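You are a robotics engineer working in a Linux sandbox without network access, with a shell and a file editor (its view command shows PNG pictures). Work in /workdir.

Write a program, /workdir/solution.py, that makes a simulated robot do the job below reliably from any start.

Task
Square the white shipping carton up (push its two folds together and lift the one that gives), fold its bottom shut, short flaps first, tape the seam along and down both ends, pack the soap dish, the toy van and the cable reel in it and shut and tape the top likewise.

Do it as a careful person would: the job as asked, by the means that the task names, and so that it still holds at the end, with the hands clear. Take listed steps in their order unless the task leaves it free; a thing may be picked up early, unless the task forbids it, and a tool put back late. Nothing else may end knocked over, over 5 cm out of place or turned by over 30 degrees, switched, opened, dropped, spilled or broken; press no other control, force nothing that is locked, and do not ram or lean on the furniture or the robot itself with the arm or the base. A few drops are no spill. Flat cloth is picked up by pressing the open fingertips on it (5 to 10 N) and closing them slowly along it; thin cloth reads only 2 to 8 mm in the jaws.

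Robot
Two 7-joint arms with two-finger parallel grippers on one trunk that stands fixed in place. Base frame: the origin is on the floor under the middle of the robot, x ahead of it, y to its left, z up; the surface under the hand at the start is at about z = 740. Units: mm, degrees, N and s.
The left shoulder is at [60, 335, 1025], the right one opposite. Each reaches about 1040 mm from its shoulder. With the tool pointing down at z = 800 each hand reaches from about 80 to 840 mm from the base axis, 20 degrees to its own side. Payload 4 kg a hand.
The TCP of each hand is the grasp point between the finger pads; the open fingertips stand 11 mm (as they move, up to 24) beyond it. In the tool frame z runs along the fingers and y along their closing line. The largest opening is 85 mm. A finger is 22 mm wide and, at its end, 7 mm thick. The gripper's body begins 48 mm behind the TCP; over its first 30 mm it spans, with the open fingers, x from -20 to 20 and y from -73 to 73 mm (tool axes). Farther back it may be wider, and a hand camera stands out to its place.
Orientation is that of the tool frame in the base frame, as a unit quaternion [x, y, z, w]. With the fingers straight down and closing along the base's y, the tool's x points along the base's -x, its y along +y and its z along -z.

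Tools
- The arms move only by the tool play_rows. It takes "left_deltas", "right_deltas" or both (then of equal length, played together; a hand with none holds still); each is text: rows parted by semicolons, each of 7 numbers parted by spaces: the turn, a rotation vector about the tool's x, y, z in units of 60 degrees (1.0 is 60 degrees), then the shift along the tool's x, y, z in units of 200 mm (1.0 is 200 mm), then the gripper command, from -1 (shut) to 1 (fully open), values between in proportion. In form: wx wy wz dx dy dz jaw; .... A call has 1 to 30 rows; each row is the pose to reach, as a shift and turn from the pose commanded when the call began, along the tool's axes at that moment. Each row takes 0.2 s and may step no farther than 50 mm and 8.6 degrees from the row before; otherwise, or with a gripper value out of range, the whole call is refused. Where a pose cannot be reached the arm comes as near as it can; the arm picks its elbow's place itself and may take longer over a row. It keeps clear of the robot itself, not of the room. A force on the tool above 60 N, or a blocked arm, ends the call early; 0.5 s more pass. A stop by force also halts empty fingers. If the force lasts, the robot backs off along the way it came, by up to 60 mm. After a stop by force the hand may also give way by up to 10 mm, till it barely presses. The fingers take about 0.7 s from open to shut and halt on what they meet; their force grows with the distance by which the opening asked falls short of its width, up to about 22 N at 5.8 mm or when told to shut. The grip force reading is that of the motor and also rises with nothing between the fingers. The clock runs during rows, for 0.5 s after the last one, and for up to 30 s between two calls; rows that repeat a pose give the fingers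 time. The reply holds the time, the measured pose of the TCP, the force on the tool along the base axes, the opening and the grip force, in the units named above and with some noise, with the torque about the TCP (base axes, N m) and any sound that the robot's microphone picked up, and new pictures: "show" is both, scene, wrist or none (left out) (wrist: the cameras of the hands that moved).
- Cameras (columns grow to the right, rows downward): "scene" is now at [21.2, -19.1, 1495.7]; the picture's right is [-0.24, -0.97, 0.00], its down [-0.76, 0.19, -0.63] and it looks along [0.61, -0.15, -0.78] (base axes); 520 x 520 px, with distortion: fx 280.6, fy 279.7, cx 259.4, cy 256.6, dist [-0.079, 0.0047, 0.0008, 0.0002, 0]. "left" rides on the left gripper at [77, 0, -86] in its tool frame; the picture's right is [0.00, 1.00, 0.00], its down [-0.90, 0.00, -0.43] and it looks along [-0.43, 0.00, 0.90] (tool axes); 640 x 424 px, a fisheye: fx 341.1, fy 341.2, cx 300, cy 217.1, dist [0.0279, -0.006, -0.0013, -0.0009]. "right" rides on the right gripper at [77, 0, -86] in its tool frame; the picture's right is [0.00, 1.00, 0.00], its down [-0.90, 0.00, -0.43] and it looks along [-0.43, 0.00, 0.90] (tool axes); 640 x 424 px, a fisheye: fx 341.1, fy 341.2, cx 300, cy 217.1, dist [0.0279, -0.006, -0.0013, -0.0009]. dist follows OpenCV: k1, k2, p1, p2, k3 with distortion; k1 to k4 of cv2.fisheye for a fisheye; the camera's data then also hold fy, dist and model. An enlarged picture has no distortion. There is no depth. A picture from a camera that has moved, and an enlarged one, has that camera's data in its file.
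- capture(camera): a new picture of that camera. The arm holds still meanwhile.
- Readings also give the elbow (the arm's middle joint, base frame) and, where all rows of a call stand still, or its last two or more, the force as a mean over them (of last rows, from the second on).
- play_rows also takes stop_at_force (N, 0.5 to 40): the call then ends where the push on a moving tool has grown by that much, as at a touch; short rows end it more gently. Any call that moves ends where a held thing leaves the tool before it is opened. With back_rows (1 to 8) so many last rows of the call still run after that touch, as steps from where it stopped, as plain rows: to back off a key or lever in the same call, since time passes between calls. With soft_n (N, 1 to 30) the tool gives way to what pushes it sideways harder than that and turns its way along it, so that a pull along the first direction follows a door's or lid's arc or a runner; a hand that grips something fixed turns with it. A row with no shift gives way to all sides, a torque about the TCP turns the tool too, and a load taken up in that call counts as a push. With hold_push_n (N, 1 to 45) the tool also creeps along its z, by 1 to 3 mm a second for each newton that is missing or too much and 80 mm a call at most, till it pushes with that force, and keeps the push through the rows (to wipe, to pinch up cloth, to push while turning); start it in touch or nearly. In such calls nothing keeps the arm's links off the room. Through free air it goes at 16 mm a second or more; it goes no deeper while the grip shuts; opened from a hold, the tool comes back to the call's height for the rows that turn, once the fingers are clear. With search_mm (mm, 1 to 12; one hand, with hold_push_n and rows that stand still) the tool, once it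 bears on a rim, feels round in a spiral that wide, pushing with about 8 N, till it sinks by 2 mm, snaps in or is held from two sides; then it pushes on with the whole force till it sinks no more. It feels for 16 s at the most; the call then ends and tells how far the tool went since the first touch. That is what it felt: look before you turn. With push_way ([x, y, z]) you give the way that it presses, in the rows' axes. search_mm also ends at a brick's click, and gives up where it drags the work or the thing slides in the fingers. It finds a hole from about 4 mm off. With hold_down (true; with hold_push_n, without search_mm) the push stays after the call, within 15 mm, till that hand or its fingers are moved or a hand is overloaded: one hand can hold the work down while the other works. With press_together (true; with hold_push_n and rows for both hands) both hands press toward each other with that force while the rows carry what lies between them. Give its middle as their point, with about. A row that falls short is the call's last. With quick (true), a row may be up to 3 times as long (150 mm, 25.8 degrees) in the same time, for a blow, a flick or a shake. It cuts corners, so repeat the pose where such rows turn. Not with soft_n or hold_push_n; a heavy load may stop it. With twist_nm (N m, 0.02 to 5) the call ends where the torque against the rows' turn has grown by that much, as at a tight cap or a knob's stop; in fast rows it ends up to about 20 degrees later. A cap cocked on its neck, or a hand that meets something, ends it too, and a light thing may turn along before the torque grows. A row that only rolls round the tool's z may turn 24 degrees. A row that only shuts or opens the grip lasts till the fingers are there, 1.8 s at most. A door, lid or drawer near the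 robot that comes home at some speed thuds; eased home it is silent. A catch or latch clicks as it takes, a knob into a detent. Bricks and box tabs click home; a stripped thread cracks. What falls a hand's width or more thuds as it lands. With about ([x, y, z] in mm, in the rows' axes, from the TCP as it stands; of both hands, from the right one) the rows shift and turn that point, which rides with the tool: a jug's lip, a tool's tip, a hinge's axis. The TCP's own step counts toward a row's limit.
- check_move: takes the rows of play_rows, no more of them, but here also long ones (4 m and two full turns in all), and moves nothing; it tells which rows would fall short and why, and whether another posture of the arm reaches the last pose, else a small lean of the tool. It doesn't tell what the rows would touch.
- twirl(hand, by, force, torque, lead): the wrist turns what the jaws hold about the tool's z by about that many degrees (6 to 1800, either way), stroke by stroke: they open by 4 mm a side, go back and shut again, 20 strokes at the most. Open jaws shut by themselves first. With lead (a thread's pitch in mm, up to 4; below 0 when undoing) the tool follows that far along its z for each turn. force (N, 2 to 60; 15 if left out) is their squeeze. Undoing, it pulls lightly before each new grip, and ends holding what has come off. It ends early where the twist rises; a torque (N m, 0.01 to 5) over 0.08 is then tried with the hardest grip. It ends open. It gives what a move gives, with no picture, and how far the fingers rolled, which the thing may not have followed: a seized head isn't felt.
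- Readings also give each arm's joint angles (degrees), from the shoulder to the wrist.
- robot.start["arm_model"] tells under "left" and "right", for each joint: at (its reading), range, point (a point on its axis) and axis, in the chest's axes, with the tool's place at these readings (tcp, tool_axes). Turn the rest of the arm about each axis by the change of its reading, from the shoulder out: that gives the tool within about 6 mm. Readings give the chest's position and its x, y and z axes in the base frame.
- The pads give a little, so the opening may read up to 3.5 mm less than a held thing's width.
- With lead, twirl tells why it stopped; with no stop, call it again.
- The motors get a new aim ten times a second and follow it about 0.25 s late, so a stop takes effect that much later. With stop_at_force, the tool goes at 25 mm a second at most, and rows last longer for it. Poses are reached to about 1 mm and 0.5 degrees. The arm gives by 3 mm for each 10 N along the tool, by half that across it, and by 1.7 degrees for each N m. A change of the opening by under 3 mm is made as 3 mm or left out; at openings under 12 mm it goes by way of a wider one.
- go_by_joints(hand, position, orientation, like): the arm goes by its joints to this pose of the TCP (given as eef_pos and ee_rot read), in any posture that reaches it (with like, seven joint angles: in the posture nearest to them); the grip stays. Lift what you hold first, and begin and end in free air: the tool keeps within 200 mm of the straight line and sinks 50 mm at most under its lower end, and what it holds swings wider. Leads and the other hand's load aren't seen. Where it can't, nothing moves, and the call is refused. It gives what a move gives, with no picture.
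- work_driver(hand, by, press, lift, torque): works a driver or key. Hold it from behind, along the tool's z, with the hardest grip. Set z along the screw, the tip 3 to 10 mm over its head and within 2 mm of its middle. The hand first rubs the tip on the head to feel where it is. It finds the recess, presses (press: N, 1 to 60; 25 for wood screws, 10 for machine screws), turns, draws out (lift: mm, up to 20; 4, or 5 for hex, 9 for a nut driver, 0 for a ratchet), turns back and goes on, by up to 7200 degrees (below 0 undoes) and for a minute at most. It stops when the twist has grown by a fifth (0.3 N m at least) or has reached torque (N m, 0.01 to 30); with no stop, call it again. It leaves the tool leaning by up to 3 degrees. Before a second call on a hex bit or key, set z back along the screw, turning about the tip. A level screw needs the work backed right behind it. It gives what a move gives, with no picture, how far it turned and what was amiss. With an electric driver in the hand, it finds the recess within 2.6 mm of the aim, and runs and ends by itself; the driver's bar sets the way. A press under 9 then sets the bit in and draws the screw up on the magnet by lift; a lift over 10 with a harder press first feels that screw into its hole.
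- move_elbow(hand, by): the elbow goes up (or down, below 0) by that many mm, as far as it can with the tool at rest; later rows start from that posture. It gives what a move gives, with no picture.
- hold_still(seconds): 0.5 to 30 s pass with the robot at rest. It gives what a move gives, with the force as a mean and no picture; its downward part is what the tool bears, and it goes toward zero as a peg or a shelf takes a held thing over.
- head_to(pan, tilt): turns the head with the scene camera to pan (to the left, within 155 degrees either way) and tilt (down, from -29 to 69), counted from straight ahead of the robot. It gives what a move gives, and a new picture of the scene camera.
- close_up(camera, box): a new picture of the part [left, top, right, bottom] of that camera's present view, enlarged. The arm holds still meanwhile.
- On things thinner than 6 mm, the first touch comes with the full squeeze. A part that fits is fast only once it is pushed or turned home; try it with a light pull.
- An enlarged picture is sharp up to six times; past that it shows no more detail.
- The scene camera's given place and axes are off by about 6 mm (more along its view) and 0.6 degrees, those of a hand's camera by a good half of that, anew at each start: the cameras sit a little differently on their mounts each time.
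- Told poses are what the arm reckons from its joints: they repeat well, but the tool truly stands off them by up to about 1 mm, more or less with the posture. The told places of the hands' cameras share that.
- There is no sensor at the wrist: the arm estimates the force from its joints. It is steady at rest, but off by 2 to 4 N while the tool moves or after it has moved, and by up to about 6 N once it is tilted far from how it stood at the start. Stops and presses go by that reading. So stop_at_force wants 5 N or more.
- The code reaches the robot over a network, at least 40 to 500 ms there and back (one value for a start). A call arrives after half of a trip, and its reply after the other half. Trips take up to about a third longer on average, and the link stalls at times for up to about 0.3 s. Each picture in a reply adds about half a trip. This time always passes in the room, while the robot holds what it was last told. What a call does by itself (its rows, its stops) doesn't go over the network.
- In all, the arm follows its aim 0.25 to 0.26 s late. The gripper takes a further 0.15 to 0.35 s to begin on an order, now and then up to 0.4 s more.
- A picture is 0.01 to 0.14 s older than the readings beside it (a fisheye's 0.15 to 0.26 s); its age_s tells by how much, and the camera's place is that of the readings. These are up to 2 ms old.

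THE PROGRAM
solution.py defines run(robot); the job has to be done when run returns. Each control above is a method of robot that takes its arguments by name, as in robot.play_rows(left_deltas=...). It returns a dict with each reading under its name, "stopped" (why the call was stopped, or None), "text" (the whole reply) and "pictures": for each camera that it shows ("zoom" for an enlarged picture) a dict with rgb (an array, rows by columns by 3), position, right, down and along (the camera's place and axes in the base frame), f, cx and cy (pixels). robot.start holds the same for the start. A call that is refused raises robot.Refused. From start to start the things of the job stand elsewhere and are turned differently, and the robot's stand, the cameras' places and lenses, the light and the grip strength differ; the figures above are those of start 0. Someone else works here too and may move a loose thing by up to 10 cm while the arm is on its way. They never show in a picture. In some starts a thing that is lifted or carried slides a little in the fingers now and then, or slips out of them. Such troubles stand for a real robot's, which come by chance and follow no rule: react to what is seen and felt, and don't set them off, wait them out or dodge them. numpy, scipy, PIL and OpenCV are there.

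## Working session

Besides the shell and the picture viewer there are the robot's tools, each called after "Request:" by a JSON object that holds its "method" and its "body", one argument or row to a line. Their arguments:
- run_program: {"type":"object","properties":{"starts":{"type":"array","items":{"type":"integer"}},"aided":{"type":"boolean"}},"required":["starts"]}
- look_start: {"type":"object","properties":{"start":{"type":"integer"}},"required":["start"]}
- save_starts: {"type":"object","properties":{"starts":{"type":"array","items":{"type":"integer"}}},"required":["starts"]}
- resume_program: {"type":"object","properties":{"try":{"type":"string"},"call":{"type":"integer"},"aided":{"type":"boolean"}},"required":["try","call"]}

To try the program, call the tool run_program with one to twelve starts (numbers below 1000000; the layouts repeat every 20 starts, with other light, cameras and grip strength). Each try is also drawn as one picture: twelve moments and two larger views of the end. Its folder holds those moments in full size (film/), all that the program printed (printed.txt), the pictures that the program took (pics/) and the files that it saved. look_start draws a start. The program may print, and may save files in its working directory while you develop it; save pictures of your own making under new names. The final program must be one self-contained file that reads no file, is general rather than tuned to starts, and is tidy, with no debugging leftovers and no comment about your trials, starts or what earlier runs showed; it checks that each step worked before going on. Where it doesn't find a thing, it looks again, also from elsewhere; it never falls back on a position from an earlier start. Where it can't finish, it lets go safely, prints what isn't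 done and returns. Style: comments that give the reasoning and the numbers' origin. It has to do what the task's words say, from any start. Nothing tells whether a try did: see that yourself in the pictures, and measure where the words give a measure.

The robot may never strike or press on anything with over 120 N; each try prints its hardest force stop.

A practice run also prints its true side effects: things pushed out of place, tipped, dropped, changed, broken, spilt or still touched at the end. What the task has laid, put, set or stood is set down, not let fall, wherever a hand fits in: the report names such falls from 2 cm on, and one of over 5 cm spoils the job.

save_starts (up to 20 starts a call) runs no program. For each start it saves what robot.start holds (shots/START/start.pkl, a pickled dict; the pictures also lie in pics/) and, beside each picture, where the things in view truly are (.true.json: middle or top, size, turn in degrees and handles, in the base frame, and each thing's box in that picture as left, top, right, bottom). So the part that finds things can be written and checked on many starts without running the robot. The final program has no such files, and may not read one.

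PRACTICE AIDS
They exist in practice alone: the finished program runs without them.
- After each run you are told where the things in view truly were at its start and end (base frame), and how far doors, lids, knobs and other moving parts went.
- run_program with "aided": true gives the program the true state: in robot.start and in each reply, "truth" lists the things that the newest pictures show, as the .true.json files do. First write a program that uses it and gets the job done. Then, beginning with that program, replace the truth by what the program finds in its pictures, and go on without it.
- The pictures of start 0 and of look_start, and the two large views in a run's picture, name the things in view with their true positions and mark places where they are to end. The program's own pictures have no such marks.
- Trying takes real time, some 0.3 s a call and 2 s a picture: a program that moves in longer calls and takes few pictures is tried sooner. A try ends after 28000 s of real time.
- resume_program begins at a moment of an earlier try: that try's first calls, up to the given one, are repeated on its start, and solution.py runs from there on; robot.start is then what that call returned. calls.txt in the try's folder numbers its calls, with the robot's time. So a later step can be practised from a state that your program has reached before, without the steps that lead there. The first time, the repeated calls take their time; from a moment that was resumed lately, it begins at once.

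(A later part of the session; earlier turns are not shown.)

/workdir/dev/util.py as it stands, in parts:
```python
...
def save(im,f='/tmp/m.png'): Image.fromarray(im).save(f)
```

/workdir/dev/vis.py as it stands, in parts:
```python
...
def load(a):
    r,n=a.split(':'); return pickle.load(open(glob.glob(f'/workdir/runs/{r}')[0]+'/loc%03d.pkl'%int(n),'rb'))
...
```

```bash
cd /workdir; for n in 19 3 7 14; do echo "== $n"; grep -B4 -A3 "TROUBLE.*left the tool" runs/043_start$n/log.txt | sed 's/e\[[^]]*\] //g' | cut -c1-190; done; grep -h "JOINTS left" runs/043_start17/log.txt runs/043_start18/log.txt | tail -32
```

```text
== 19
89 t222 fetch | L p[392 361 771] F[0.8 -0.9 -0.6] M[0.1 0.1 0.0] w55 q[-16 34 -14 127 23 21 149]
90 t224 grip | L p[392 361 772] F[0.8 -0.3 -0.4] M[-0.0 0.2 0.1] w22 q[-16 34 -14 127 23 21 149]
92 t228 fetch | L p[392 361 922] F[0.7 0.4 -5.7] M[-0.1 0.4 0.1] w22 q[-27 15 -26 116 8 51 163]
   TEXT 93 heard: thud, thud / stopped in row 8 (left hand): the held thing left the tool; the commanded pose is now the measured one
!! TROUBLE 93 seat:1062 travel:580 go:1512 go:522 stopped in row 8 (left hand): the held thing left the tool; the commanded pose is now the measured one
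93 t230 travel | L p[392 353 1170] F[-0.1 1.0 -1.3] M[-0.1 -0.0 0.0] w0 q[-28 4 -26 80 2 96 160]
94 t231 grip | L p[392 353 1170] F[-0.1 1.1 -1.1] M[-0.1 -0.0 0.0] w0 q[-28 4 -26 80 2 96 160]
96 t234 retreat | L p[392 353 1210] F[0.9 0.3 -1.4] M[-0.1 0.2 0.2] w0 q[-27 5 -26 72 2 104 160] | R p[391 -390 1190] F[1.7 -0.3 0.3] M[0.1 0.3 0.1] w0 q[-33 7 -27 74 4 103 0]
== 3
89 t206 fetch | L p[429 451 817] F[-2.4 -0.5 -0.8] M[-0.0 -0.4 -0.1] w55 q[-10 31 11 116 -11 34 -158]
90 t209 fetch | L p[430 450 772] F[-4.2 -0.5 -0.4] M[0.2 -0.8 0.1] w55 q[-12 36 10 118 -13 27 -156]
91 t211 grip | L p[430 450 772] F[-3.6 -2.0 0.2] M[0.3 -0.7 0.0] w22 q[-12 36 10 118 -13 27 -156]
   TEXT 93 stopped in row 10 (left hand): the held thing left the tool; the commanded pose is now the measured one
!! TROUBLE 93 tape:1216 fetch:1050 go:1512 go:522 stopped in row 10 (left hand): the held thing left the tool; the commanded pose is now the measured one
93 t215 fetch | L p[430 451 922] F[-1.0 -0.1 -0.5] M[-0.2 -0.3 -0.0] w0 q[-7 19 15 108 -7 53 -161]
94 t216 grip | L p[429 450 922] F[-1.4 0.5 -0.5] M[-0.1 -0.3 -0.0] w0 q[-7 19 15 109 -7 53 -162]
96 t218 retreat | L p[429 451 962] F[-2.1 1.3 -1.8] M[-0.2 -0.5 -0.2] w0 q[-6 16 16 105 -5 60 -163] | R p[390 -391 1190] F[0.5 -1.6 -2.3] M[0.2 0.0 -0.1] w0 q[-34 7 -29 74 4 102 -0]
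== 7
472 t908 fetch | L p[464 473 771] F[-1.6 1.2 0.9] M[-0.2 -0.3 0.3] w55 q[-13 39 10 110 -12 32 -158]
473 t910 grip | L p[464 473 772] F[-2.8 -0.9 1.3] M[0.0 -0.7 0.2] w22 q[-13 39 10 110 -12 32 -158]
475 t913 fetch | L p[464 473 922] F[-3.7 -0.5 -4.2] M[-0.2 -0.1 0.1] w22 q[-10 24 14 101 -7 56 -162]
   TEXT 476 heard: thud / stopped in row 5 (left hand): the held thing left the tool; the commanded pose is now the measured one
!! TROUBLE 476 seat:1062 travel:580 go:1512 go:522 stopped in row 5 (left hand): the held thing left the tool; the commanded pose is now the measured one
476 t915 travel | L p[463 473 1110] F[-2.3 -0.3 0.8] M[-0.2 -0.3 0.1] w0 q[-8 15 17 77 -5 88 -164]
477 t916 grip | L p[463 473 1110] F[-1.2 0.8 0.6] M[-0.3 -0.2 0.1] w0 q[-8 16 17 77 -5 88 -164]
479 t918 retreat | L p[463 473 1150] F[-2.0 -0.5 0.0] M[-0.1 -0.2 -0.1] w0 q[-8 16 17 70 -5 95 -164] | R p[391 -391 1190] F[-1.5 -0.2 -0.3] M[0.0 -0.2 0.1] w0 q[-35 7 -30 74 4 102 0]
== 14
478 t944 JOINTS left [590 591 1290] [-45 5 -33 86 42 40 -40]
479 t946 JOINTS left [500 520 1187] [-44 5 -35 84 24 68 -20]
480 t949 JOINTS left [390 391 1152] [-38 6 -32 82 4 95 0]
   TEXT 481 heard: thud / stopped in row 16 (left hand): the held thing left the tool; the commanded pose is now the measured one
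!! TROUBLE 481 put_back:1080 travel:580 go:1512 go:522 stopped in row 16 (left hand): the held thing left the tool; the commanded pose is now the measured one
481 t952 travel | L p[429 482 1171] F[-1.1 -0.8 2.2] M[0.1 -0.2 0.1] w0 q[-33 13 -14 69 4 99 -107]
FAIL 14 tape the top

3 t9 JOINTS left [390 391 1146] [-8 5 1 83 2 95 3]
4 t11 JOINTS left [389 391 1150] [-37 6 -31 82 4 95 -0]
156 t317 JOINTS left [483 304 1308] [79 -32 59 84 2 67 14]
157 t319 JOINTS left [433 308 1314] [47 -21 36 83 0 74 13]
158 t321 JOINTS left [419 314 1267] [19 -12 13 83 2 81 8]
159 t323 JOINTS left [412 344 1202] [-6 -3 -7 82 4 88 4]
160 t325 JOINTS left [389 391 1150] [-36 6 -30 82 4 95 0]
318 t635 JOINTS left [390 391 1150] [-38 6 -32 82 4 95 0]
392 t764 JOINTS left [462 337 1331] [81 -40 48 82 18 71 3]
393 t766 JOINTS left [397 332 1349] [54 -30 28 82 17 78 0]
394 t768 JOINTS left [390 320 1300] [21 -17 7 82 12 83 1]
395 t770 JOINTS left [401 343 1220] [-6 -6 -10 82 8 89 0]
396 t772 JOINTS left [389 392 1150] [-37 6 -31 82 4 95 0]
3 t10 JOINTS left [389 392 1150] [-35 6 -28 82 3 95 1]
154 t348 JOINTS left [488 280 1323] [84 -34 56 84 7 64 11]
155 t351 JOINTS left [430 294 1334] [54 -25 34 84 7 72 8]
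156 t353 JOINTS left [416 301 1284] [22 -15 11 83 6 79 6]
157 t355 JOINTS left [413 337 1210] [-4 -4 -7 82 6 87 2]
158 t358 JOINTS left [390 391 1150] [-37 6 -31 82 4 95 0]
387 t857 JOINTS left [467 326 1350] [85 -44 44 84 26 68 -3]
388 t859 JOINTS left [382 333 1376] [59 -35 21 84 27 78 -7]
389 t862 JOINTS left [373 312 1324] [28 -21 4 83 20 84 -6]
390 t864 JOINTS left [394 335 1232] [-4 -7 -13 82 12 90 -3]
391 t866 JOINTS left [390 391 1150] [-36 6 -30 82 4 95 0]
```

```bash
cd /workdir; grep -l "right hand): the held" runs/04*/log.txt; grep -h "TROUBLE.*right hand): the held" runs/04*/log.txt | cut -c1-150; python3 - <<'E'
import pickle,glob
from PIL import Image
import numpy as np
ims=[]
for r in ('043_start19','043_start3','043_start7','042_start2'):
    fs=sorted(glob.glob(f'runs/{r}/loc*.pkl')); S=H=None
    for f in fs:
        d=pickle.load(open(f,'rb'))
        if d['thing'][0]=='tape gun' and len(d['guess'])==3:
            if d['pics'][0].get('model')=='fisheye': H=(f,d)
            else: S=(f,d) if abs(d['pics'][0]['along'][1]-0.26)<0.1 or S is None or d['reach']<400 else S
    for f,d in (S,H):
        t=d['truth'].get('blue tape gun'); print(f,t and {k:t[k] for k in t if k in('centre','yaw','tilt','size','handles')})
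        im=Image.fromarray(d['pics'][0]['rgb']); ims.append(im.resize((im.width*424//im.height,424)))
W=Image.new('RGB',(2*(424+640),848))
for k in range(4):
    W.paste(ims[2*k],((k%2)*1064,(k//2)*424)); W.paste(ims[2*k+1],((k%2)*1064+424,(k//2)*424))
W.resize((1800,717)).save('/tmp/m.png')
E
```

```text
runs/042_start7/log.txt
runs/043_start1/log.txt
runs/043_start19/loc034.pkl {'centre': [252.0, 262.0, 767.0], 'size': [307.0, 125.0, 58.0], 'yaw': 131.0, 'tilt': 176, 'handles': [[300.0, 180.0, 761.0]]}
runs/043_start19/loc036.pkl {'centre': [252.0, 262.0, 767.0], 'size': [307.0, 125.0, 58.0], 'yaw': 131.0, 'tilt': 176, 'handles': [[300.0, 180.0, 761.0]]}
runs/043_start3/loc034.pkl {'centre': [322.0, 428.0, 782.0], 'size': [307.0, 125.0, 58.0], 'yaw': 33.0, 'tilt': 90, 'handles': [[249.0, 380.0, 744.0]]}
runs/043_start3/loc036.pkl {'centre': [322.0, 428.0, 782.0], 'size': [307.0, 125.0, 58.0], 'yaw': 33.0, 'tilt': 90, 'handles': [[249.0, 380.0, 744.0]]}
runs/043_start7/loc097.pkl {'centre': [359.0, 390.0, 767.0], 'size': [307.0, 125.0, 58.0], 'yaw': 87.0, 'tilt': 176, 'handles': [[337.0, 297.0, 761.0]]}
runs/043_start7/loc095.pkl {'centre': [361.0, 391.0, 768.0], 'size': [307.0, 125.0, 58.0], 'yaw': 88.0, 'tilt': 174, 'handles': [[340.0, 298.0, 761.0]]}
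runs/042_start2/loc065.pkl {'centre': [356.0, 428.0, 767.0], 'size': [307.0, 125.0, 58.0], 'yaw': 68.0, 'tilt': 176, 'handles': [[305.0, 349.0, 761.0]]}
runs/042_start2/loc064.pkl {'centre': [356.0, 428.0, 767.0], 'size': [307.0, 125.0, 58.0], 'yaw': 68.0, 'tilt': 176, 'handles': [[305.0, 349.0, 761.0]]}
```

View /tmp/m.png

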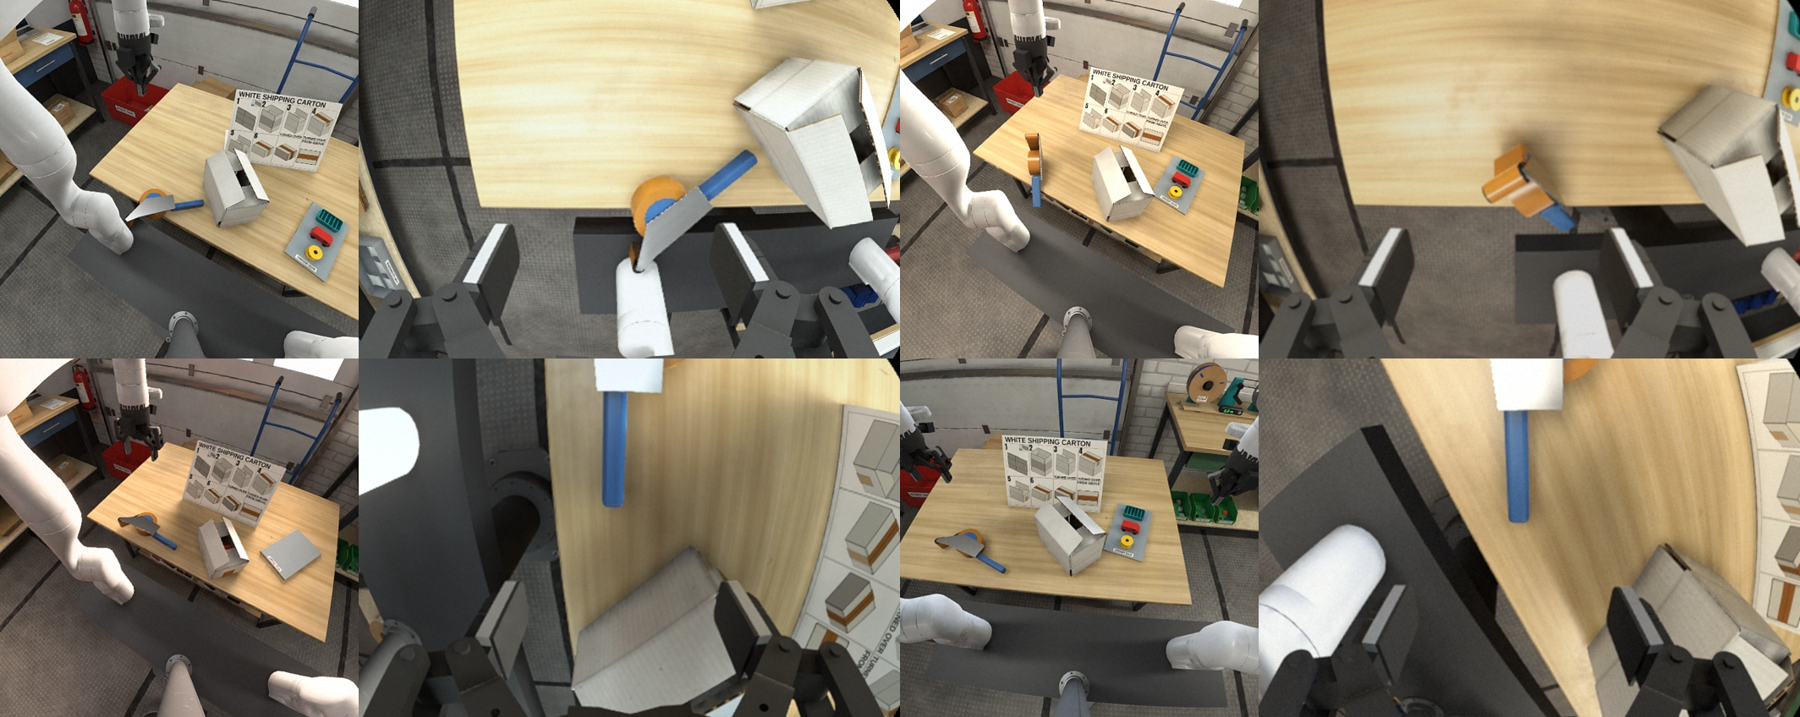

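```bash
cd /workdir; f(){ sed 's/M\[[^]]*\] //g; s/q\[[^]]*\]//g' | cut -c1-200; }; for n in 7 12; do echo "== $n"; grep -B16 -A22 "TROUBLE.*reel's way" runs/043_start$n/log.txt | f; done
```

```text
== 7
-- done 10 call 257 t515 bbf=90 btf=-39 fbf=90 ftf=-41 lbf=90 lw=88 rbf=90 err[3 19 1]
== 11 pack the cable reel
258 t521 travel | R p[386 -393 1148] e[-2.8 -2.0 -2.9] F[-0.5 1.3 -0.7] w49 
260 t523 travel | R p[389 -391 1151] e[0.3 0.1 0.1] F[-1.3 2.1 -0.5] w49 
261 t526 travel | R p[527 -199 917] e[0.7 0.8 0.9] F[-1.7 1.2 1.3] w71 
  LOC 36 cable reel 1 guess [527 -200 4] seen [525.8 -198.2 10.2] 1.00 err [1.8 1.8 132.2]
264 t528 travel | R p[527 -198 917] e[1.6 0.2 0.9] F[-1.9 -0.1 0.7] w71 
265 t530 pick | R p[528 -198 821] e[1.8 0.7 0.2] F[-2.0 -0.8 -0.3] w71 
266 t532 pick | R p[527 -198 776] e[1.3 0.4 0.1] F[0.3 0.7 0.7] w71 
267 t534 grip | R p[527 -198 777] e[1.3 0.2 0.6] F[0.3 0.7 0.7] w48 
269 t536 pick | R p[526 -198 827] e[0.7 0.7 0.6] F[0.1 -0.6 1.2] w48 
270 t540 travel | L p[455 315 1023] e[-0.1 0.1 -0.6] F[-0.8 -1.2 1.0] w85  | R p[446 166 965] e[0.7 0.6 0.7] F[-2.4 0.3 0.2] w48 
  LOC 37 Box 53.5 0 -40 2 guess [455 105 90] seen [453.0 83.3 90.1] 0.60 err [1.1 -2.6 1.1]
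274 t544 set_down | R p[444 143 829] e[1.1 -0.1 -0.3] F[-1.9 0.1 -0.6] w48 
   TEXT 275 stopped in row 2 (right hand): the force on the tool changed by as much as was asked; the commanded pose now lies on the row's line, as far along as the tool got
275 t546 lower | R p[444 144 793] e[0.0 0.0 0.0] F[-1.7 -0.3 1.7] w48 
!! TROUBLE 275 run:1568 attempt:1466 pack:1384 set_down:1363 something is in the cable reel's way
276 t547 grip | R p[444 144 793] e[0.1 -0.1 0.0] F[-1.6 -0.5 2.0] w48 
278 t550 retreat | L p[455 326 1062] e[-0.3 0.5 0.3] F[-0.4 -1.1 -0.8] w85  | R p[449 134 831] e[0.1 -0.4 -0.5] F[-1.2 -0.4 -0.8] w48 
279 t554 travel | R p[526 -198 826] e[0.5 -0.2 -0.7] F[-1.1 2.8 1.3] w48 
   TEXT 280 stopped in row 2 (right hand): the force on the tool changed by as much as was asked; the commanded pose now lies on the row's line, as far along as the tool got
280 t557 put_back | R p[526 -198 777] e[0.0 0.0 0.0] F[-1.7 0.2 1.7] w48 
281 t558 grip | R p[526 -198 777] e[0.0 0.0 0.0] F[-1.5 0.5 1.3] w58 
283 t560 let_go | R p[526 -198 807] e[0.1 -0.3 0.1] F[-1.1 0.8 0.6] w58 
284 t564 travel | R p[389 -391 1151] e[-0.2 -0.3 0.8] F[-1.2 2.1 0.2] w58 
285 t568 travel | L p[390 391 1150] e[0.6 0.1 -0.3] F[-0.8 -0.1 -1.8] w85 
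286 t571 travel | L p[453 230 968] e[0.0 0.0 0.1] F[-1.1 -1.9 0.0] w0  | R p[453 -62 968] e[-0.3 0.6 -0.1] F[-2.3 0.9 -0.2] w0 
  LOC 38 Box 53.5 0 -40 2 guess [453 83 90] seen [452.1 83.2 87.7] 0.42 err [0.1 -2.6 -1.3]
290 t574 bring_to | L p[453 224 838] e[0.5 -0.3 -0.1] F[-1.1 0.2 0.9] w0  | R p[453 -58 838] e[-0.3 0.2 0.1] F[-0.9 -0.3 3.5] w0 
291 t576 squeeze | L p[453 204 838] e[0.2 4.5 0.3] F[-1.0 7.2 0.5] w0  | R p[454 -38 838] e[0.3 -4.7 -0.0] F[-0.1 -7.1 2.9] w0 
292 t580 bring_to | L p[455 252 898] e[0.0 0.3 0.4] F[-2.5 0.2 0.6] w0  | R p[455 -42 898] e[0.3 -0.4 0.6] F[-1.7 1.0 0.2] w0 
293 t584 travel | R p[389 -392 1152] e[0.1 -0.5 1.0] F[-2.3 1.9 1.1] w0 
294 t587 travel | R p[526 -198 916] e[0.0 -0.1 0.3] F[-0.4 0.1 3.3] w70 
  LOC 39 cable reel 1 guess [526 -198 10] seen [528.6 -197.3 12.1] 1.00 err [2.6 1.7 132.1]
297 t590 travel | R p[528 -197 916] e[-0.1 -0.0 -0.7] F[-1.1 -0.2 2.4] w70 
298 t591 pick | R p[528 -198 821] e[-0.6 -0.3 -0.4] F[-1.9 0.0 1.6] w70 
299 t593 pick | R p[528 -198 776] e[-0.7 -0.3 -0.3] F[-0.8 0.3 0.6] w70 
300 t595 grip | R p[528 -198 776] e[-0.6 -0.5 0.2] F[-0.9 0.2 0.8] w48 
302 t598 pick | R p[528 -198 826] e[-0.5 -0.6 0.3] F[-1.8 -0.7 -1.3] w48 
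== 12
287 t597 set_down | R p[472 115 968] e[0.7 0.4 0.6] F[-1.4 0.0 -0.2] w49 
-- done 10 call 291 t598 bbf=90 btf=-40 fbf=90 ftf=-41 lbf=90 lw=87 rbf=90 err[2 19 1]
== 11 pack the cable reel
292 t605 travel | R p[391 -390 1152] e[1.6 0.5 1.7] F[-0.8 1.9 0.6] w49 
293 t609 travel | R p[408 -254 917] e[1.1 0.7 1.0] F[-2.6 0.6 2.8] w70 
  LOC 44 cable reel 1 guess [407 -254 1] seen [408.1 -253.2 -1.0] 1.00 err [-0.9 0.8 7.0]
296 t611 travel | R p[409 -253 917] e[0.6 0.4 1.0] F[-2.5 -0.2 2.9] w70 
297 t613 pick | R p[408 -253 822] e[0.2 0.3 0.3] F[-1.7 0.1 0.6] w70 
298 t615 pick | R p[408 -253 777] e[0.2 0.1 0.9] F[-1.8 0.0 3.4] w70 
299 t617 grip | R p[408 -253 777] e[-0.1 0.1 1.0] F[-1.8 0.1 3.4] w48 
301 t620 pick | R p[408 -254 827] e[0.2 -0.3 1.1] F[-2.9 -0.7 -0.1] w48 
302 t624 travel | L p[455 325 1023] e[0.1 -0.0 0.1] F[-0.8 0.9 -1.5] w85  | R p[446 176 965] e[0.5 1.2 0.9] F[-2.8 -0.9 2.8] w48 
  LOC 45 Box 53.5 0 -40 2 guess [455 115 90] seen [451.5 92.0 89.7] 0.72 err [-1.5 -3.6 0.7]
306 t628 set_down | R p[442 152 829] e[-0.2 -0.3 -0.5] F[-0.5 1.4 2.6] w48 
   TEXT 307 stopped in row 2 (right hand): the force on the tool changed by as much as was asked; the commanded pose now lies on the row's line, as far along as the tool got
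307 t630 lower | R p[442 152 792] e[0.0 0.0 0.0] F[-1.9 0.4 3.4] w48 
!! TROUBLE 307 run:1568 attempt:1466 pack:1384 set_down:1363 something is in the cable reel's way
308 t631 grip | R p[442 151 792] e[0.1 -1.1 0.3] F[-2.0 0.6 3.0] w48 
310 t634 retreat | L p[455 336 1062] e[-0.1 0.2 0.5] F[-1.2 0.5 -3.1] w85  | R p[446 142 830] e[0.3 -1.1 -0.4] F[-2.6 0.5 0.0] w48 
311 t640 travel | R p[409 -254 825] e[0.6 -0.5 -1.6] F[-1.3 -0.2 2.2] w48 
   TEXT 312 stopped in row 2 (right hand): the force on the tool changed by as much as was asked; the commanded pose now lies on the row's line, as far along as the tool got
312 t643 put_back | R p[409 -253 777] e[0.0 0.0 0.0] F[-2.9 -1.2 3.0] w48 
313 t644 grip | R p[409 -253 777] e[0.0 0.0 0.0] F[-2.8 -1.4 2.8] w58 
315 t647 let_go | R p[409 -253 807] e[0.3 0.1 0.5] F[-1.3 -0.8 -0.3] w58 
316 t651 travel | R p[390 -389 1151] e[0.7 1.7 0.7] F[-1.4 0.1 -0.2] w58 
317 t655 travel | L p[389 391 1150] e[-0.0 0.6 -0.3] F[0.0 -0.9 0.3] w85 
318 t659 travel | L p[452 238 968] e[-0.6 0.1 0.3] F[-0.4 0.6 -1.7] w0  | R p[450 -54 968] e[-0.4 0.0 0.1] F[-1.6 -0.1 1.3] w0 
  LOC 46 Box 53.5 0 -40 2 guess [451 92 90] seen [451.3 95.7 89.7] 0.59 err [-1.6 0.1 0.7]
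322 t662 bring_to | L p[452 233 838] e[0.0 -0.4 -0.0] F[-2.1 0.8 -1.7] w0  | R p[450 -50 837] e[-1.0 -0.1 -0.5] F[-2.1 -0.1 2.1] w0 
323 t664 squeeze | L p[452 212 838] e[0.3 4.0 0.2] F[-1.5 9.8 -1.2] w0  | R p[450 -30 837] e[-0.5 -5.2 -0.6] F[-3.4 -6.7 4.0] w0 
324 t669 bring_to | L p[455 261 898] e[0.4 0.0 -0.1] F[0.5 0.8 -1.4] w0  | R p[455 -30 897] e[0.1 1.3 -0.7] F[-2.2 0.4 0.2] w0 
325 t673 travel | R p[389 -390 1151] e[0.1 1.5 0.7] F[-2.1 2.1 1.7] w0 
326 t677 travel | R p[408 -252 916] e[0.2 0.7 0.1] F[-2.2 0.7 1.4] w70 
  LOC 47 cable reel 1 guess [408 -253 -1] seen [407.2 -253.1 -2.4] 1.00 err [-1.8 0.9 12.6]
329 t680 travel | R p[407 -252 916] e[-0.2 0.7 0.2] F[-1.7 0.8 1.4] w70 
330 t681 pick | R p[407 -253 821] e[0.1 0.5 -0.3] F[-1.4 -0.4 2.1] w70 
331 t684 pick | R p[406 -253 776] e[-0.7 0.3 -0.2] F[-1.0 -0.1 2.7] w70 
332 t686 grip | R p[407 -253 776] e[-0.2 0.2 0.2] F[-1.6 -0.2 2.2] w48 
334 t688 pick | R p[408 -253 826] e[0.7 0.2 -0.1] F[-1.9 1.4 -0.4] w48 
```

```bash
cd /workdir; f(){ sed 's/M\[[^]]*\] //g; s/q\[[^]]*\]//g' | cut -c1-200; }; for n in 1 12; do echo "== $n"; grep -B9 -A12 "TROUBLE.*not caught" runs/043_start$n/log.txt | f | grep -v "retreat\|travel"; done; grep -B2 -A2 "right hand): the held" runs/043_start1/log.txt runs/042_start7/log.txt | f;  grep -B8 -A3 "TROUBLE.*do not lie flat" runs/043_start7/log.txt | f
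```

```text
== 1
  LOC 32 toy van 1 guess [475 -239 60] seen [475.6 -238.7 58.9] 1.00 err [2.6 1.3 179.9]
  LOC 33 cable reel 1 guess [409 -203 1] seen [409.6 -202.7 3.6] 1.00 err [0.6 -1.7 124.6]
235 t492 pick | R p[476 -239 824] e[0.4 -0.6 0.0] F[0.1 -0.1 1.1] w54 
236 t494 pick | R p[476 -240 779] e[0.5 -1.2 -0.4] F[0.8 0.1 1.4] w54 
237 t496 grip | R p[476 -240 779] e[0.6 -1.2 -0.2] F[0.7 0.1 1.2] w0 
239 t500 grip | R p[476 -240 779] e[0.6 -1.2 -0.2] F[0.8 0.1 1.2] w54 
!! TROUBLE 240 run:1568 attempt:1466 pack:1383 pick:1324 the toy van was not caught
  LOC 34 Box 53.5 0 -40 2 guess [455 105 90] seen [453.0 109.6 91.5] 0.50 err [-0.0 4.0 1.5]
  LOC 35 toy van 1 guess [476 -239 59] seen [522.3 -277.5 54.7] 0.97 err [3.3 0.5 177.7]
  LOC 36 toy van 1 guess [522 -278 55] seen [521.4 -276.5 57.2] 1.00 err [2.4 1.5 180.2]
  LOC 37 cable reel 1 guess [410 -203 4] seen [409.2 -202.3 2.2] 1.00 err [0.2 -1.3 123.2]
== 12
  LOC 29 soap dish 1 guess [429 -90 171] seen [430.2 -95.8 171.0] 1.00 err [-2.8 0.2 179.0]
  LOC 30 toy van 1 guess [412 -173 168] seen [415.1 -180.2 174.0] 0.95 err [-4.9 -0.2 182.0]
  LOC 31 cable reel 1 guess [406 -248 -0] seen [406.5 -253.6 1.3] 1.00 err [-3.5 0.4 9.3]
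219 t468 pick | R p[431 -96 818] e[0.7 -0.7 -0.6] F[-0.2 1.0 0.4] w76 
   TEXT 220 stopped in row 2 (right hand): the force on the tool changed by as much as was asked; the commanded pose now lies on the row's line, as far along as the tool got
220 t471 pick | R p[431 -96 780] e[0.0 0.0 0.0] F[-1.3 0.2 3.6] w77 
221 t472 grip | R p[431 -96 780] e[0.0 -0.1 0.0] F[-1.3 0.5 3.4] w76 
!! TROUBLE 222 run:1568 attempt:1466 pack:1383 pick:1324 the soap dish was not caught
  LOC 32 Box 53.5 0 -40 2 guess [455 115 90] seen [452.0 115.1 90.5] 0.57 err [-1.0 -0.5 0.5]
  LOC 33 soap dish 1 guess [430 -96 171] seen [410.8 -119.6 170.4] 1.00 err [-2.2 0.4 179.4]
  LOC 34 soap dish 1 guess [411 -120 170] seen [413.2 -120.7 170.4] 1.00 err [0.2 -0.7 179.4]
  LOC 35 toy van 1 guess [415 -180 174] seen [418.5 -181.6 168.1] 0.95 err [-1.5 -1.6 176.1]
  LOC 36 cable reel 1 guess [407 -254 1] seen [408.2 -254.9 2.2] 1.00 err [-1.8 -0.9 10.2]
runs/043_start1/log.txt-452 t913 travel | R p[465 111 988] e[0.3 0.6 -0.1] F[0.9 -0.8 1.7] w85 
runs/043_start1/log.txt-  LOC 50 Box 53.5 90 90 1 guess [415 64 43] seen [413.8 61.1 42.2] 0.55 err [2.5 -0.6 0.2]
runs/043_start1/log.txt:   TEXT 455 stopped in row 8 (right hand): the held thing left the tool; the commanded pose is now the measured one
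runs/043_start1/log.txt-456 t919 hold_down | R p[465 112 863] e[0.5 2.3 9.9] F[-2.0 -1.3 13.2] w62 
runs/043_start1/log.txt-457 t922 lay_strip | L p[269 -79 982] e[-0.6 -0.1 0.1] F[1.2 -0.1 -4.3] w22 
--
runs/042_start7/log.txt-129 t274 roll | L p[536 167 1097] e[-0.9 0.0 2.9] F[-3.1 -0.2 7.7] w22 
runs/042_start7/log.txt-130 t276 lay_strip | R p[357 13 991] e[-0.7 -0.4 -0.2] F[-1.0 0.8 -1.0] w70 
runs/042_start7/log.txt:   TEXT 131 stopped in row 7 (right hand): the held thing left the tool; the commanded pose is now the measured one
runs/042_start7/log.txt-132 t280 hold_down | R p[358 15 930] e[-0.3 2.2 9.5] F[-4.8 -2.0 23.6] w63 
runs/042_start7/log.txt-   TEXT 133 heard: rip
411 t786 roll | L p[355 6 1032] e[-0.6 0.9 1.4] F[-2.7 -3.4 3.1] w22 
412 t789 roll | L p[400 47 1043] e[-0.8 1.0 1.1] F[-3.0 -3.5 1.3] w22 
413 t789 roll | L p[400 47 1043] e[-0.2 0.9 2.7] F[-4.8 -4.1 7.2] w22 
414 t792 roll | L p[444 87 1045] e[-1.9 -0.3 2.3] F[-2.6 -3.2 5.2] w22 
415 t795 roll | L p[491 129 1036] e[-0.6 0.7 2.5] F[-2.7 -3.6 3.9] w22 
416 t798 roll | L p[533 166 1019] e[-1.6 -0.5 2.2] F[-1.9 -4.0 2.9] w22 
417 t800 lay_strip | R p[358 13 924] e[-0.4 0.1 0.7] F[-1.2 -0.9 0.2] w70 
418 t802 hold_down | R p[358 13 853] e[-0.2 0.1 -0.1] F[-0.6 0.8 -1.2] w60 
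!! TROUBLE 418 attempt:1466 tape:1218 lay_strip:1178 hold_down:1114 the flaps do not lie flat under the hand
419 t802 grip | L p[533 167 1019] e[-1.4 -0.3 2.2] F[-1.9 -3.6 2.8] w22 
421 t805 retreat | L p[522 202 1034] e[0.1 0.9 -0.5] F[-0.3 -2.6 -5.7] w22  | R p[358 13 893] e[-0.1 0.0 0.4] F[-1.8 1.3 0.0] w60 
422 t808 travel | R p[389 -392 1151] e[-0.3 -0.7 0.5] F[-0.7 0.3 0.0] w60 
```

```bash
cd /workdir; for r in runs/04[123]_start*; do echo -n "${r#runs/} "; grep -h "^-- done \(8\|9\|10\|11\) " $r/log.txt | sed 's/.*err/err/' | tr '\n' ' '; awk '/^== 9/,/^== 12/' $r/log.txt | grep " lower " | sed 's/.*R p\[[-0-9]* [-0-9]* \([0-9]*\)\].*/\1/' | tr '\n' ' '; echo; done; python3 - <<'E'
import pickle
from PIL import Image
ims=[]
for r,n in (('043_start7',37),('043_start12',45),('043_start17',None)):
    if n is None:
        import glob
        n=[int(f[-7:-4]) for f in sorted(glob.glob(f'runs/{r}/loc*.pkl')) if pickle.load(open(f,'rb'))['thing']==('Box',53.5,0,-40)][2]
    d=pickle.load(open(f'runs/{r}/loc%03d.pkl'%n,'rb')); ims.append(Image.fromarray(d['pics'][1]['rgb']))
    print(r,{k:(t['centre'],t.get('yaw'),t.get('tilt')) for k,t in d['truth'].items() if k in('soap dish','toy van')},d['true'])
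W=Image.new('RGB',(1920,424))
for k,i in enumerate(ims): W.paste(i,(640*k,0))
W.save('/tmp/m.png')
E
```

```text
041_start0 err[-1 -1 1] err[-1 -1 1] err[-1 -1 1] err[-1 -1 1] 771 782 786 774 
041_start10 err[1 -1 0] err[5 -1 1] 772 
041_start13 err[1 -1 0] err[1 -1 0] err[1 -1 0] err[1 -1 0] 772 778 774 774 
041_start16 err[1 -1 0] err[1 -1 0] err[1 -1 0] err[1 -1 0] 772 777 774 774 
041_start4 
041_start7 
042_start1 
042_start10 err[2 -1 0] err[2 -1 0] err[2 -1 0] err[2 -1 0] 772 777 773 775 
042_start11 err[0 0 1] err[0 0 1] err[0 0 1] err[0 0 1] 772 777 774 780 
042_start12 err[1 0 1] err[1 0 1] 773 
042_start2 
042_start3 err[2 -3 -0] 
042_start4 err[2 -1 0] err[2 -1 0] err[2 -1 0] err[-1 -8 1] 772 782 786 775 
042_start5 err[2 -8 -0] err[-0 -4 2] err[-0 -4 2] 772 783 787 
042_start6 err[0 0 1] err[0 0 1] err[0 0 1] err[0 0 1] 772 776 773 774 
042_start7 err[2 0 0] err[2 0 0] err[2 19 1] 770 783 778 
042_start8 err[5 -2 -1] err[5 -1 -0] err[5 -1 -0] err[5 -1 -0] 773 782 775 775 
042_start9 err[1 0 0] err[-3 -3 1] err[-3 -3 1] 771 778 775 
043_start1 err[2 -1 0] err[2 -1 0] err[2 -1 0] err[2 -1 0] 772 783 787 775 
043_start10 err[2 0 0] err[2 0 0] err[2 0 0] err[2 0 0] 772 778 774 775 
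043_start12 err[2 -1 0] err[2 -1 0] err[2 19 1] err[-2 0 1] 771 782 777 792 775 
043_start14 err[2 -0 0] err[2 -0 0] err[2 -0 0] err[2 -0 0] 772 782 786 774 
043_start15 err[2 0 1] err[2 0 1] err[2 0 1] err[2 0 1] 772 778 775 775 
043_start17 err[1 -1 0] err[1 -1 0] err[1 -1 0] err[1 -1 0] 772 779 776 774 
043_start18 err[2 -0 1] err[2 -0 1] err[2 -0 1] err[2 -0 1] 777 782 787 774 
043_start19 
043_start3 
043_start4 err[1 0 0] err[1 0 0] err[1 0 0] err[1 0 0] 773 778 775 774 
043_start7 err[3 -1 0] err[3 -1 0] err[3 19 1] err[0 0 1] 772 786 779 793 774 
043_start9 err[1 0 1] err[1 0 1] err[1 0 1] err[1 0 1] 772 782 773 775 
043_start7 {'soap dish': ([466.0, 37.0, 758.0], -178.0, 0), 'toy van': ([466.0, 100.0, 764.0], 180.0, 6)} [451.94518904  85.85988244  89.        ]
043_start12 {'soap dish': ([470.0, 49.0, 758.0], 2.0, 0), 'toy van': ([465.0, 111.0, 764.0], -179.0, 6)} [452.94080729  95.60885212  89.        ]
043_start17 {'soap dish': ([471.0, 73.0, 758.0], -1.0, 0), 'toy van': ([470.0, 135.0, 762.0], 180.0, 0)} [454.         135.60833555  90.        ]
```

View /tmp/m.png

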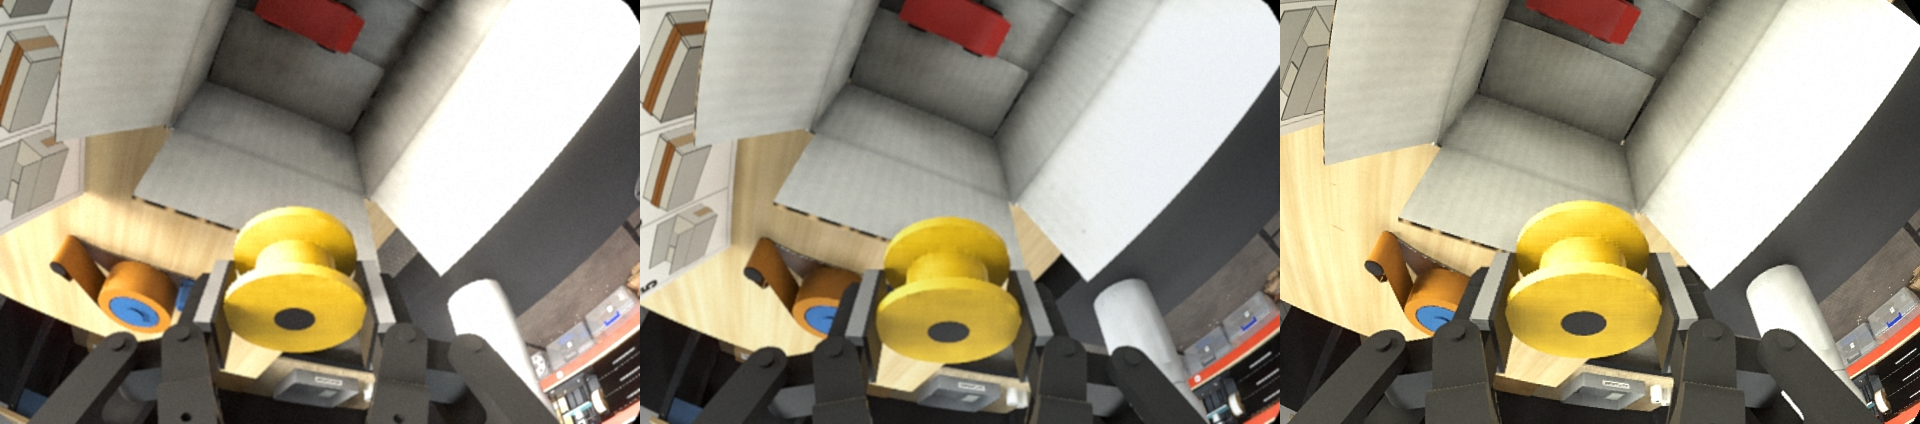

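```bash
cd /workdir; ls; ls src dev; wc -l src/*.py; cat src/a_geom.py src/b_things.py
```

```text
__pycache__
dev
pics
runs
shots
solution.py
src
start0
dev:
build.sh
e1.py
e10.py
e11.py
e12.py
e13.py
e14.py
e15.py
e2.py
e3.py
e4.py
e5.py
e6.py
e7.py
e8.py
e9.py
hooks.py
lay.py
lib0.py
lib1.py
mk.sh
mock.py
mont.py
res.py
sub.py
util.py
vis.py

src:
a_geom.py
b_things.py
c_vision.py
d_motion.py
e_scene.py
f_carton.py
g_tape.py
h_pack.py
i_job.py
   73 src/a_geom.py
  125 src/b_things.py
  157 src/c_vision.py
  249 src/d_motion.py
   60 src/e_scene.py
  301 src/f_carton.py
  260 src/g_tape.py
  164 src/h_pack.py
   93 src/i_job.py
 1482 total
"""Square up a flat carton, shut and tape its bottom, pack it, shut and tape its top.

Units are mm, degrees, N and s, in the base frame. A thing's place on the table is
(x, y, heading). The carton is headed along its seams, toward the left hand's end.
"""
import re
from collections import namedtuple
from contextlib import suppress
from functools import partial

import cv2
import numpy as np
from scipy.spatial.transform import Rotation

X, Y, Z = np.eye(3)
HANDS = ("left", "right")
TABLE = 740.0       # nominal height; where a millimetre counts it is felt for


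class Trouble(Exception):
    """A step did not work."""


class OutOfReach(Trouble):
    """An arm fell short of a pose."""


# ---------------------------------------------------------------- geometry

def vec(*parts):
    return np.array(parts, float)


def unit(v):
    return v / np.linalg.norm(v, axis=-1, keepdims=True)


def cos_sin(degrees):
    return np.cos(np.radians(degrees)), np.sin(np.radians(degrees))


def wrap(degrees, period=360):
    return (degrees + period / 2) % period - period / 2


def heading(degrees):
    return vec(*cos_sin(degrees), 0)


def heading_of(v):
    return np.degrees(np.arctan2(v[1], v[0]))


def turn_by(rotation_vector):
    return Rotation.from_rotvec(np.radians(rotation_vector)).as_matrix()


def turn_of(matrix):
    return np.degrees(Rotation.from_matrix(matrix).as_rotvec())


def tool_axes(z, x):
    """Tool frame with the fingers along z and the camera's side toward x."""
    z = unit(z)
    x = unit(x - z * (x @ z))
    return np.column_stack([x, np.cross(z, x), z])


def table_frame(place):
    """Origin on the table, the heading, and the direction to its left."""
    return vec(place[0], place[1], TABLE), heading(place[2]), heading(place[2] + 90)


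# ---------------------------------------------------------------- the things

def block(xs, ys, zs):
    return np.array([(x, y, z) for x in xs for y in ys for z in zs], float)


def drum(x, y, radius, zs):
    return np.array([vec(x, y, z) + radius * heading(a) for a in range(0, 360, 30) for z in zs])


class Thing:
    """A coloured shape: convex solids in a frame that stands on the table."""

    spacing = 14        # between the outline's probes
    enough = 0.45       # share of the outline that has to lie on an edge

    def __init__(self, name, colour, shape, turns=range(-24, 25, 6)):
        self.name, self.colour, self.shape = name, colour, shape
        self.turns = turns

    def variants(self, guess):
        """The places at a guessed spot that a search begins with."""
        return [vec(*guess[:2], guess[2] + turn, *guess[3:]) for turn in self.turns]

    def solids(self, place):
        origin, along, across = table_frame(place)
        return [origin + solid @ [along, across, Z] for solid in self.shape]


class Fingers(Thing):
    """A hand's open fingers: the pads and their backs. Their place is a shift in tool axes,
    counted from where their dark outline shows to a camera that sits as told."""

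    spacing = 4

    def __init__(self, hand):
        parts = (((-9, 12), (42.5, 49.5), (-27, 9.2)), ((-5.5, 8.5), (49.5, 55), (-27, 0.7)))
        super().__init__("fingers", "dark",
                         [block(*part) * (1, side, 1) for part in parts for side in (-1, 1)])
        self.hand = hand

    def solids(self, place):
        return [self.hand.position + (solid + place) @ self.hand.axes.T for solid in self.shape]


# The carton measures 200 x 140 x 100, in 4 mm card, with 70 mm flaps. From its centre:
END, SIDE = 102.0, 72.0                 # the middle of an end wall and of a long wall
CARD = 1.5                              # from there to the card's face
SHORT_HINGE, LONG_HINGE = 47.5, 51.5    # the creases of the short and of the long flaps
FLAP = 70.0
SHUT, OPEN = LONG_HINGE + 2, LONG_HINGE + FLAP      # a shut end, the rim of an open one
# From close by, much of its outline shows against the white leaflet, so less of it must do.


class Tube(Thing):
    """The carton before it is square: it lies on a long wall, with its flaps out.

    Its place is that of this wall, headed along it toward the left fold. The place's
    fourth number is the angle in that fold: 2 when flat, 90 when square.
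    """

    spacing, enough = 25, 0.3
    centre = SIDE + CARD

    def __init__(self):
        super().__init__("carton", "white", None)

    def variants(self, guess):
        return [vec(*guess[:2], guess[2] + turn, angle)
                for turn in self.turns for angle in (2, 25, 45, 65, 80, 90)]

    def solids(self, place):
        c, s = cos_sin(place[3])
        rise = vec(-2 * SIDE * c, 0, 2 * SIDE * s)
        wall = block((-100, END), (-OPEN, OPEN), (1, 4))
        self.shape = [np.vstack([wall, wall + rise])]
        return super().solids(place)


class Lying(Thing):
    """The square carton on a long wall. Its bottom end, open or shut, faces the robot."""

    spacing, enough = 25, 0.3
    centre = SIDE + CARD    # above the table

    def __init__(self, bottom):
        super().__init__("carton", "white", [
            block((-END - CARD, END + CARD), (-OPEN, bottom), (0, 2 * self.centre))])


class Box(Thing):
    """The standing carton: the height of its centre, and how far the short and the
    long flaps of its upper end are folded in (0 is upright, 90 shut)."""

    spacing, enough = 20, 0.3

    def __init__(self, centre, short, long):
        self.centre, self.short, self.long = centre, short, long
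        shape = [block((-END - CARD, END + CARD), (-SIDE - CARD, SIDE + CARD),
                       (0, centre + LONG_HINGE))]
        for out, span, half, hinge, angle in ((X, Y * SIDE, END, SHORT_HINGE, short),
                                              (Y, X * END, SIDE, LONG_HINGE, long)):
            c, s = cos_sin(angle)
            shape += [np.array([side * out * (half - r * s) + Z * (centre + hinge + r * c) + corner
                                for r in (0, FLAP) for corner in (-span, span)])
                      for side in (-1, 1) if angle < 90]
        super().__init__("carton", "white", shape)


# The gun lies on its side. Its frame is at the middle of its bounding box, 29 mm up,
# with x from the handle to the roller. Its handle and the roll's hub are blue.
GUN_HALF = 29
GUN = Thing("tape gun", "blue", [block((-153, -26), (-27, -7), (17, 41)),
                                 drum(38, 9.5, 37, (52, 54))], range(0, 360, 8))

# The goods lie on a board, and are headed along their length.
BOARD = 9
DISH = Thing("soap dish", "teal", [block((-44, 44), (-26, 26), (BOARD + 2, BOARD + 22))],
             range(0, 180, 15))
VAN = Thing("toy van", "red", [np.vstack([block((-38, 38), (-16, 16), (BOARD + 6, BOARD + 22)),
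                                          block((-30, 30), (-16, 16), (BOARD + 36,))])],
            range(0, 180, 15))
REEL = Thing("cable reel", "yellow", [drum(0, 0, 24.5, (BOARD, BOARD + 30))], (0,))
```

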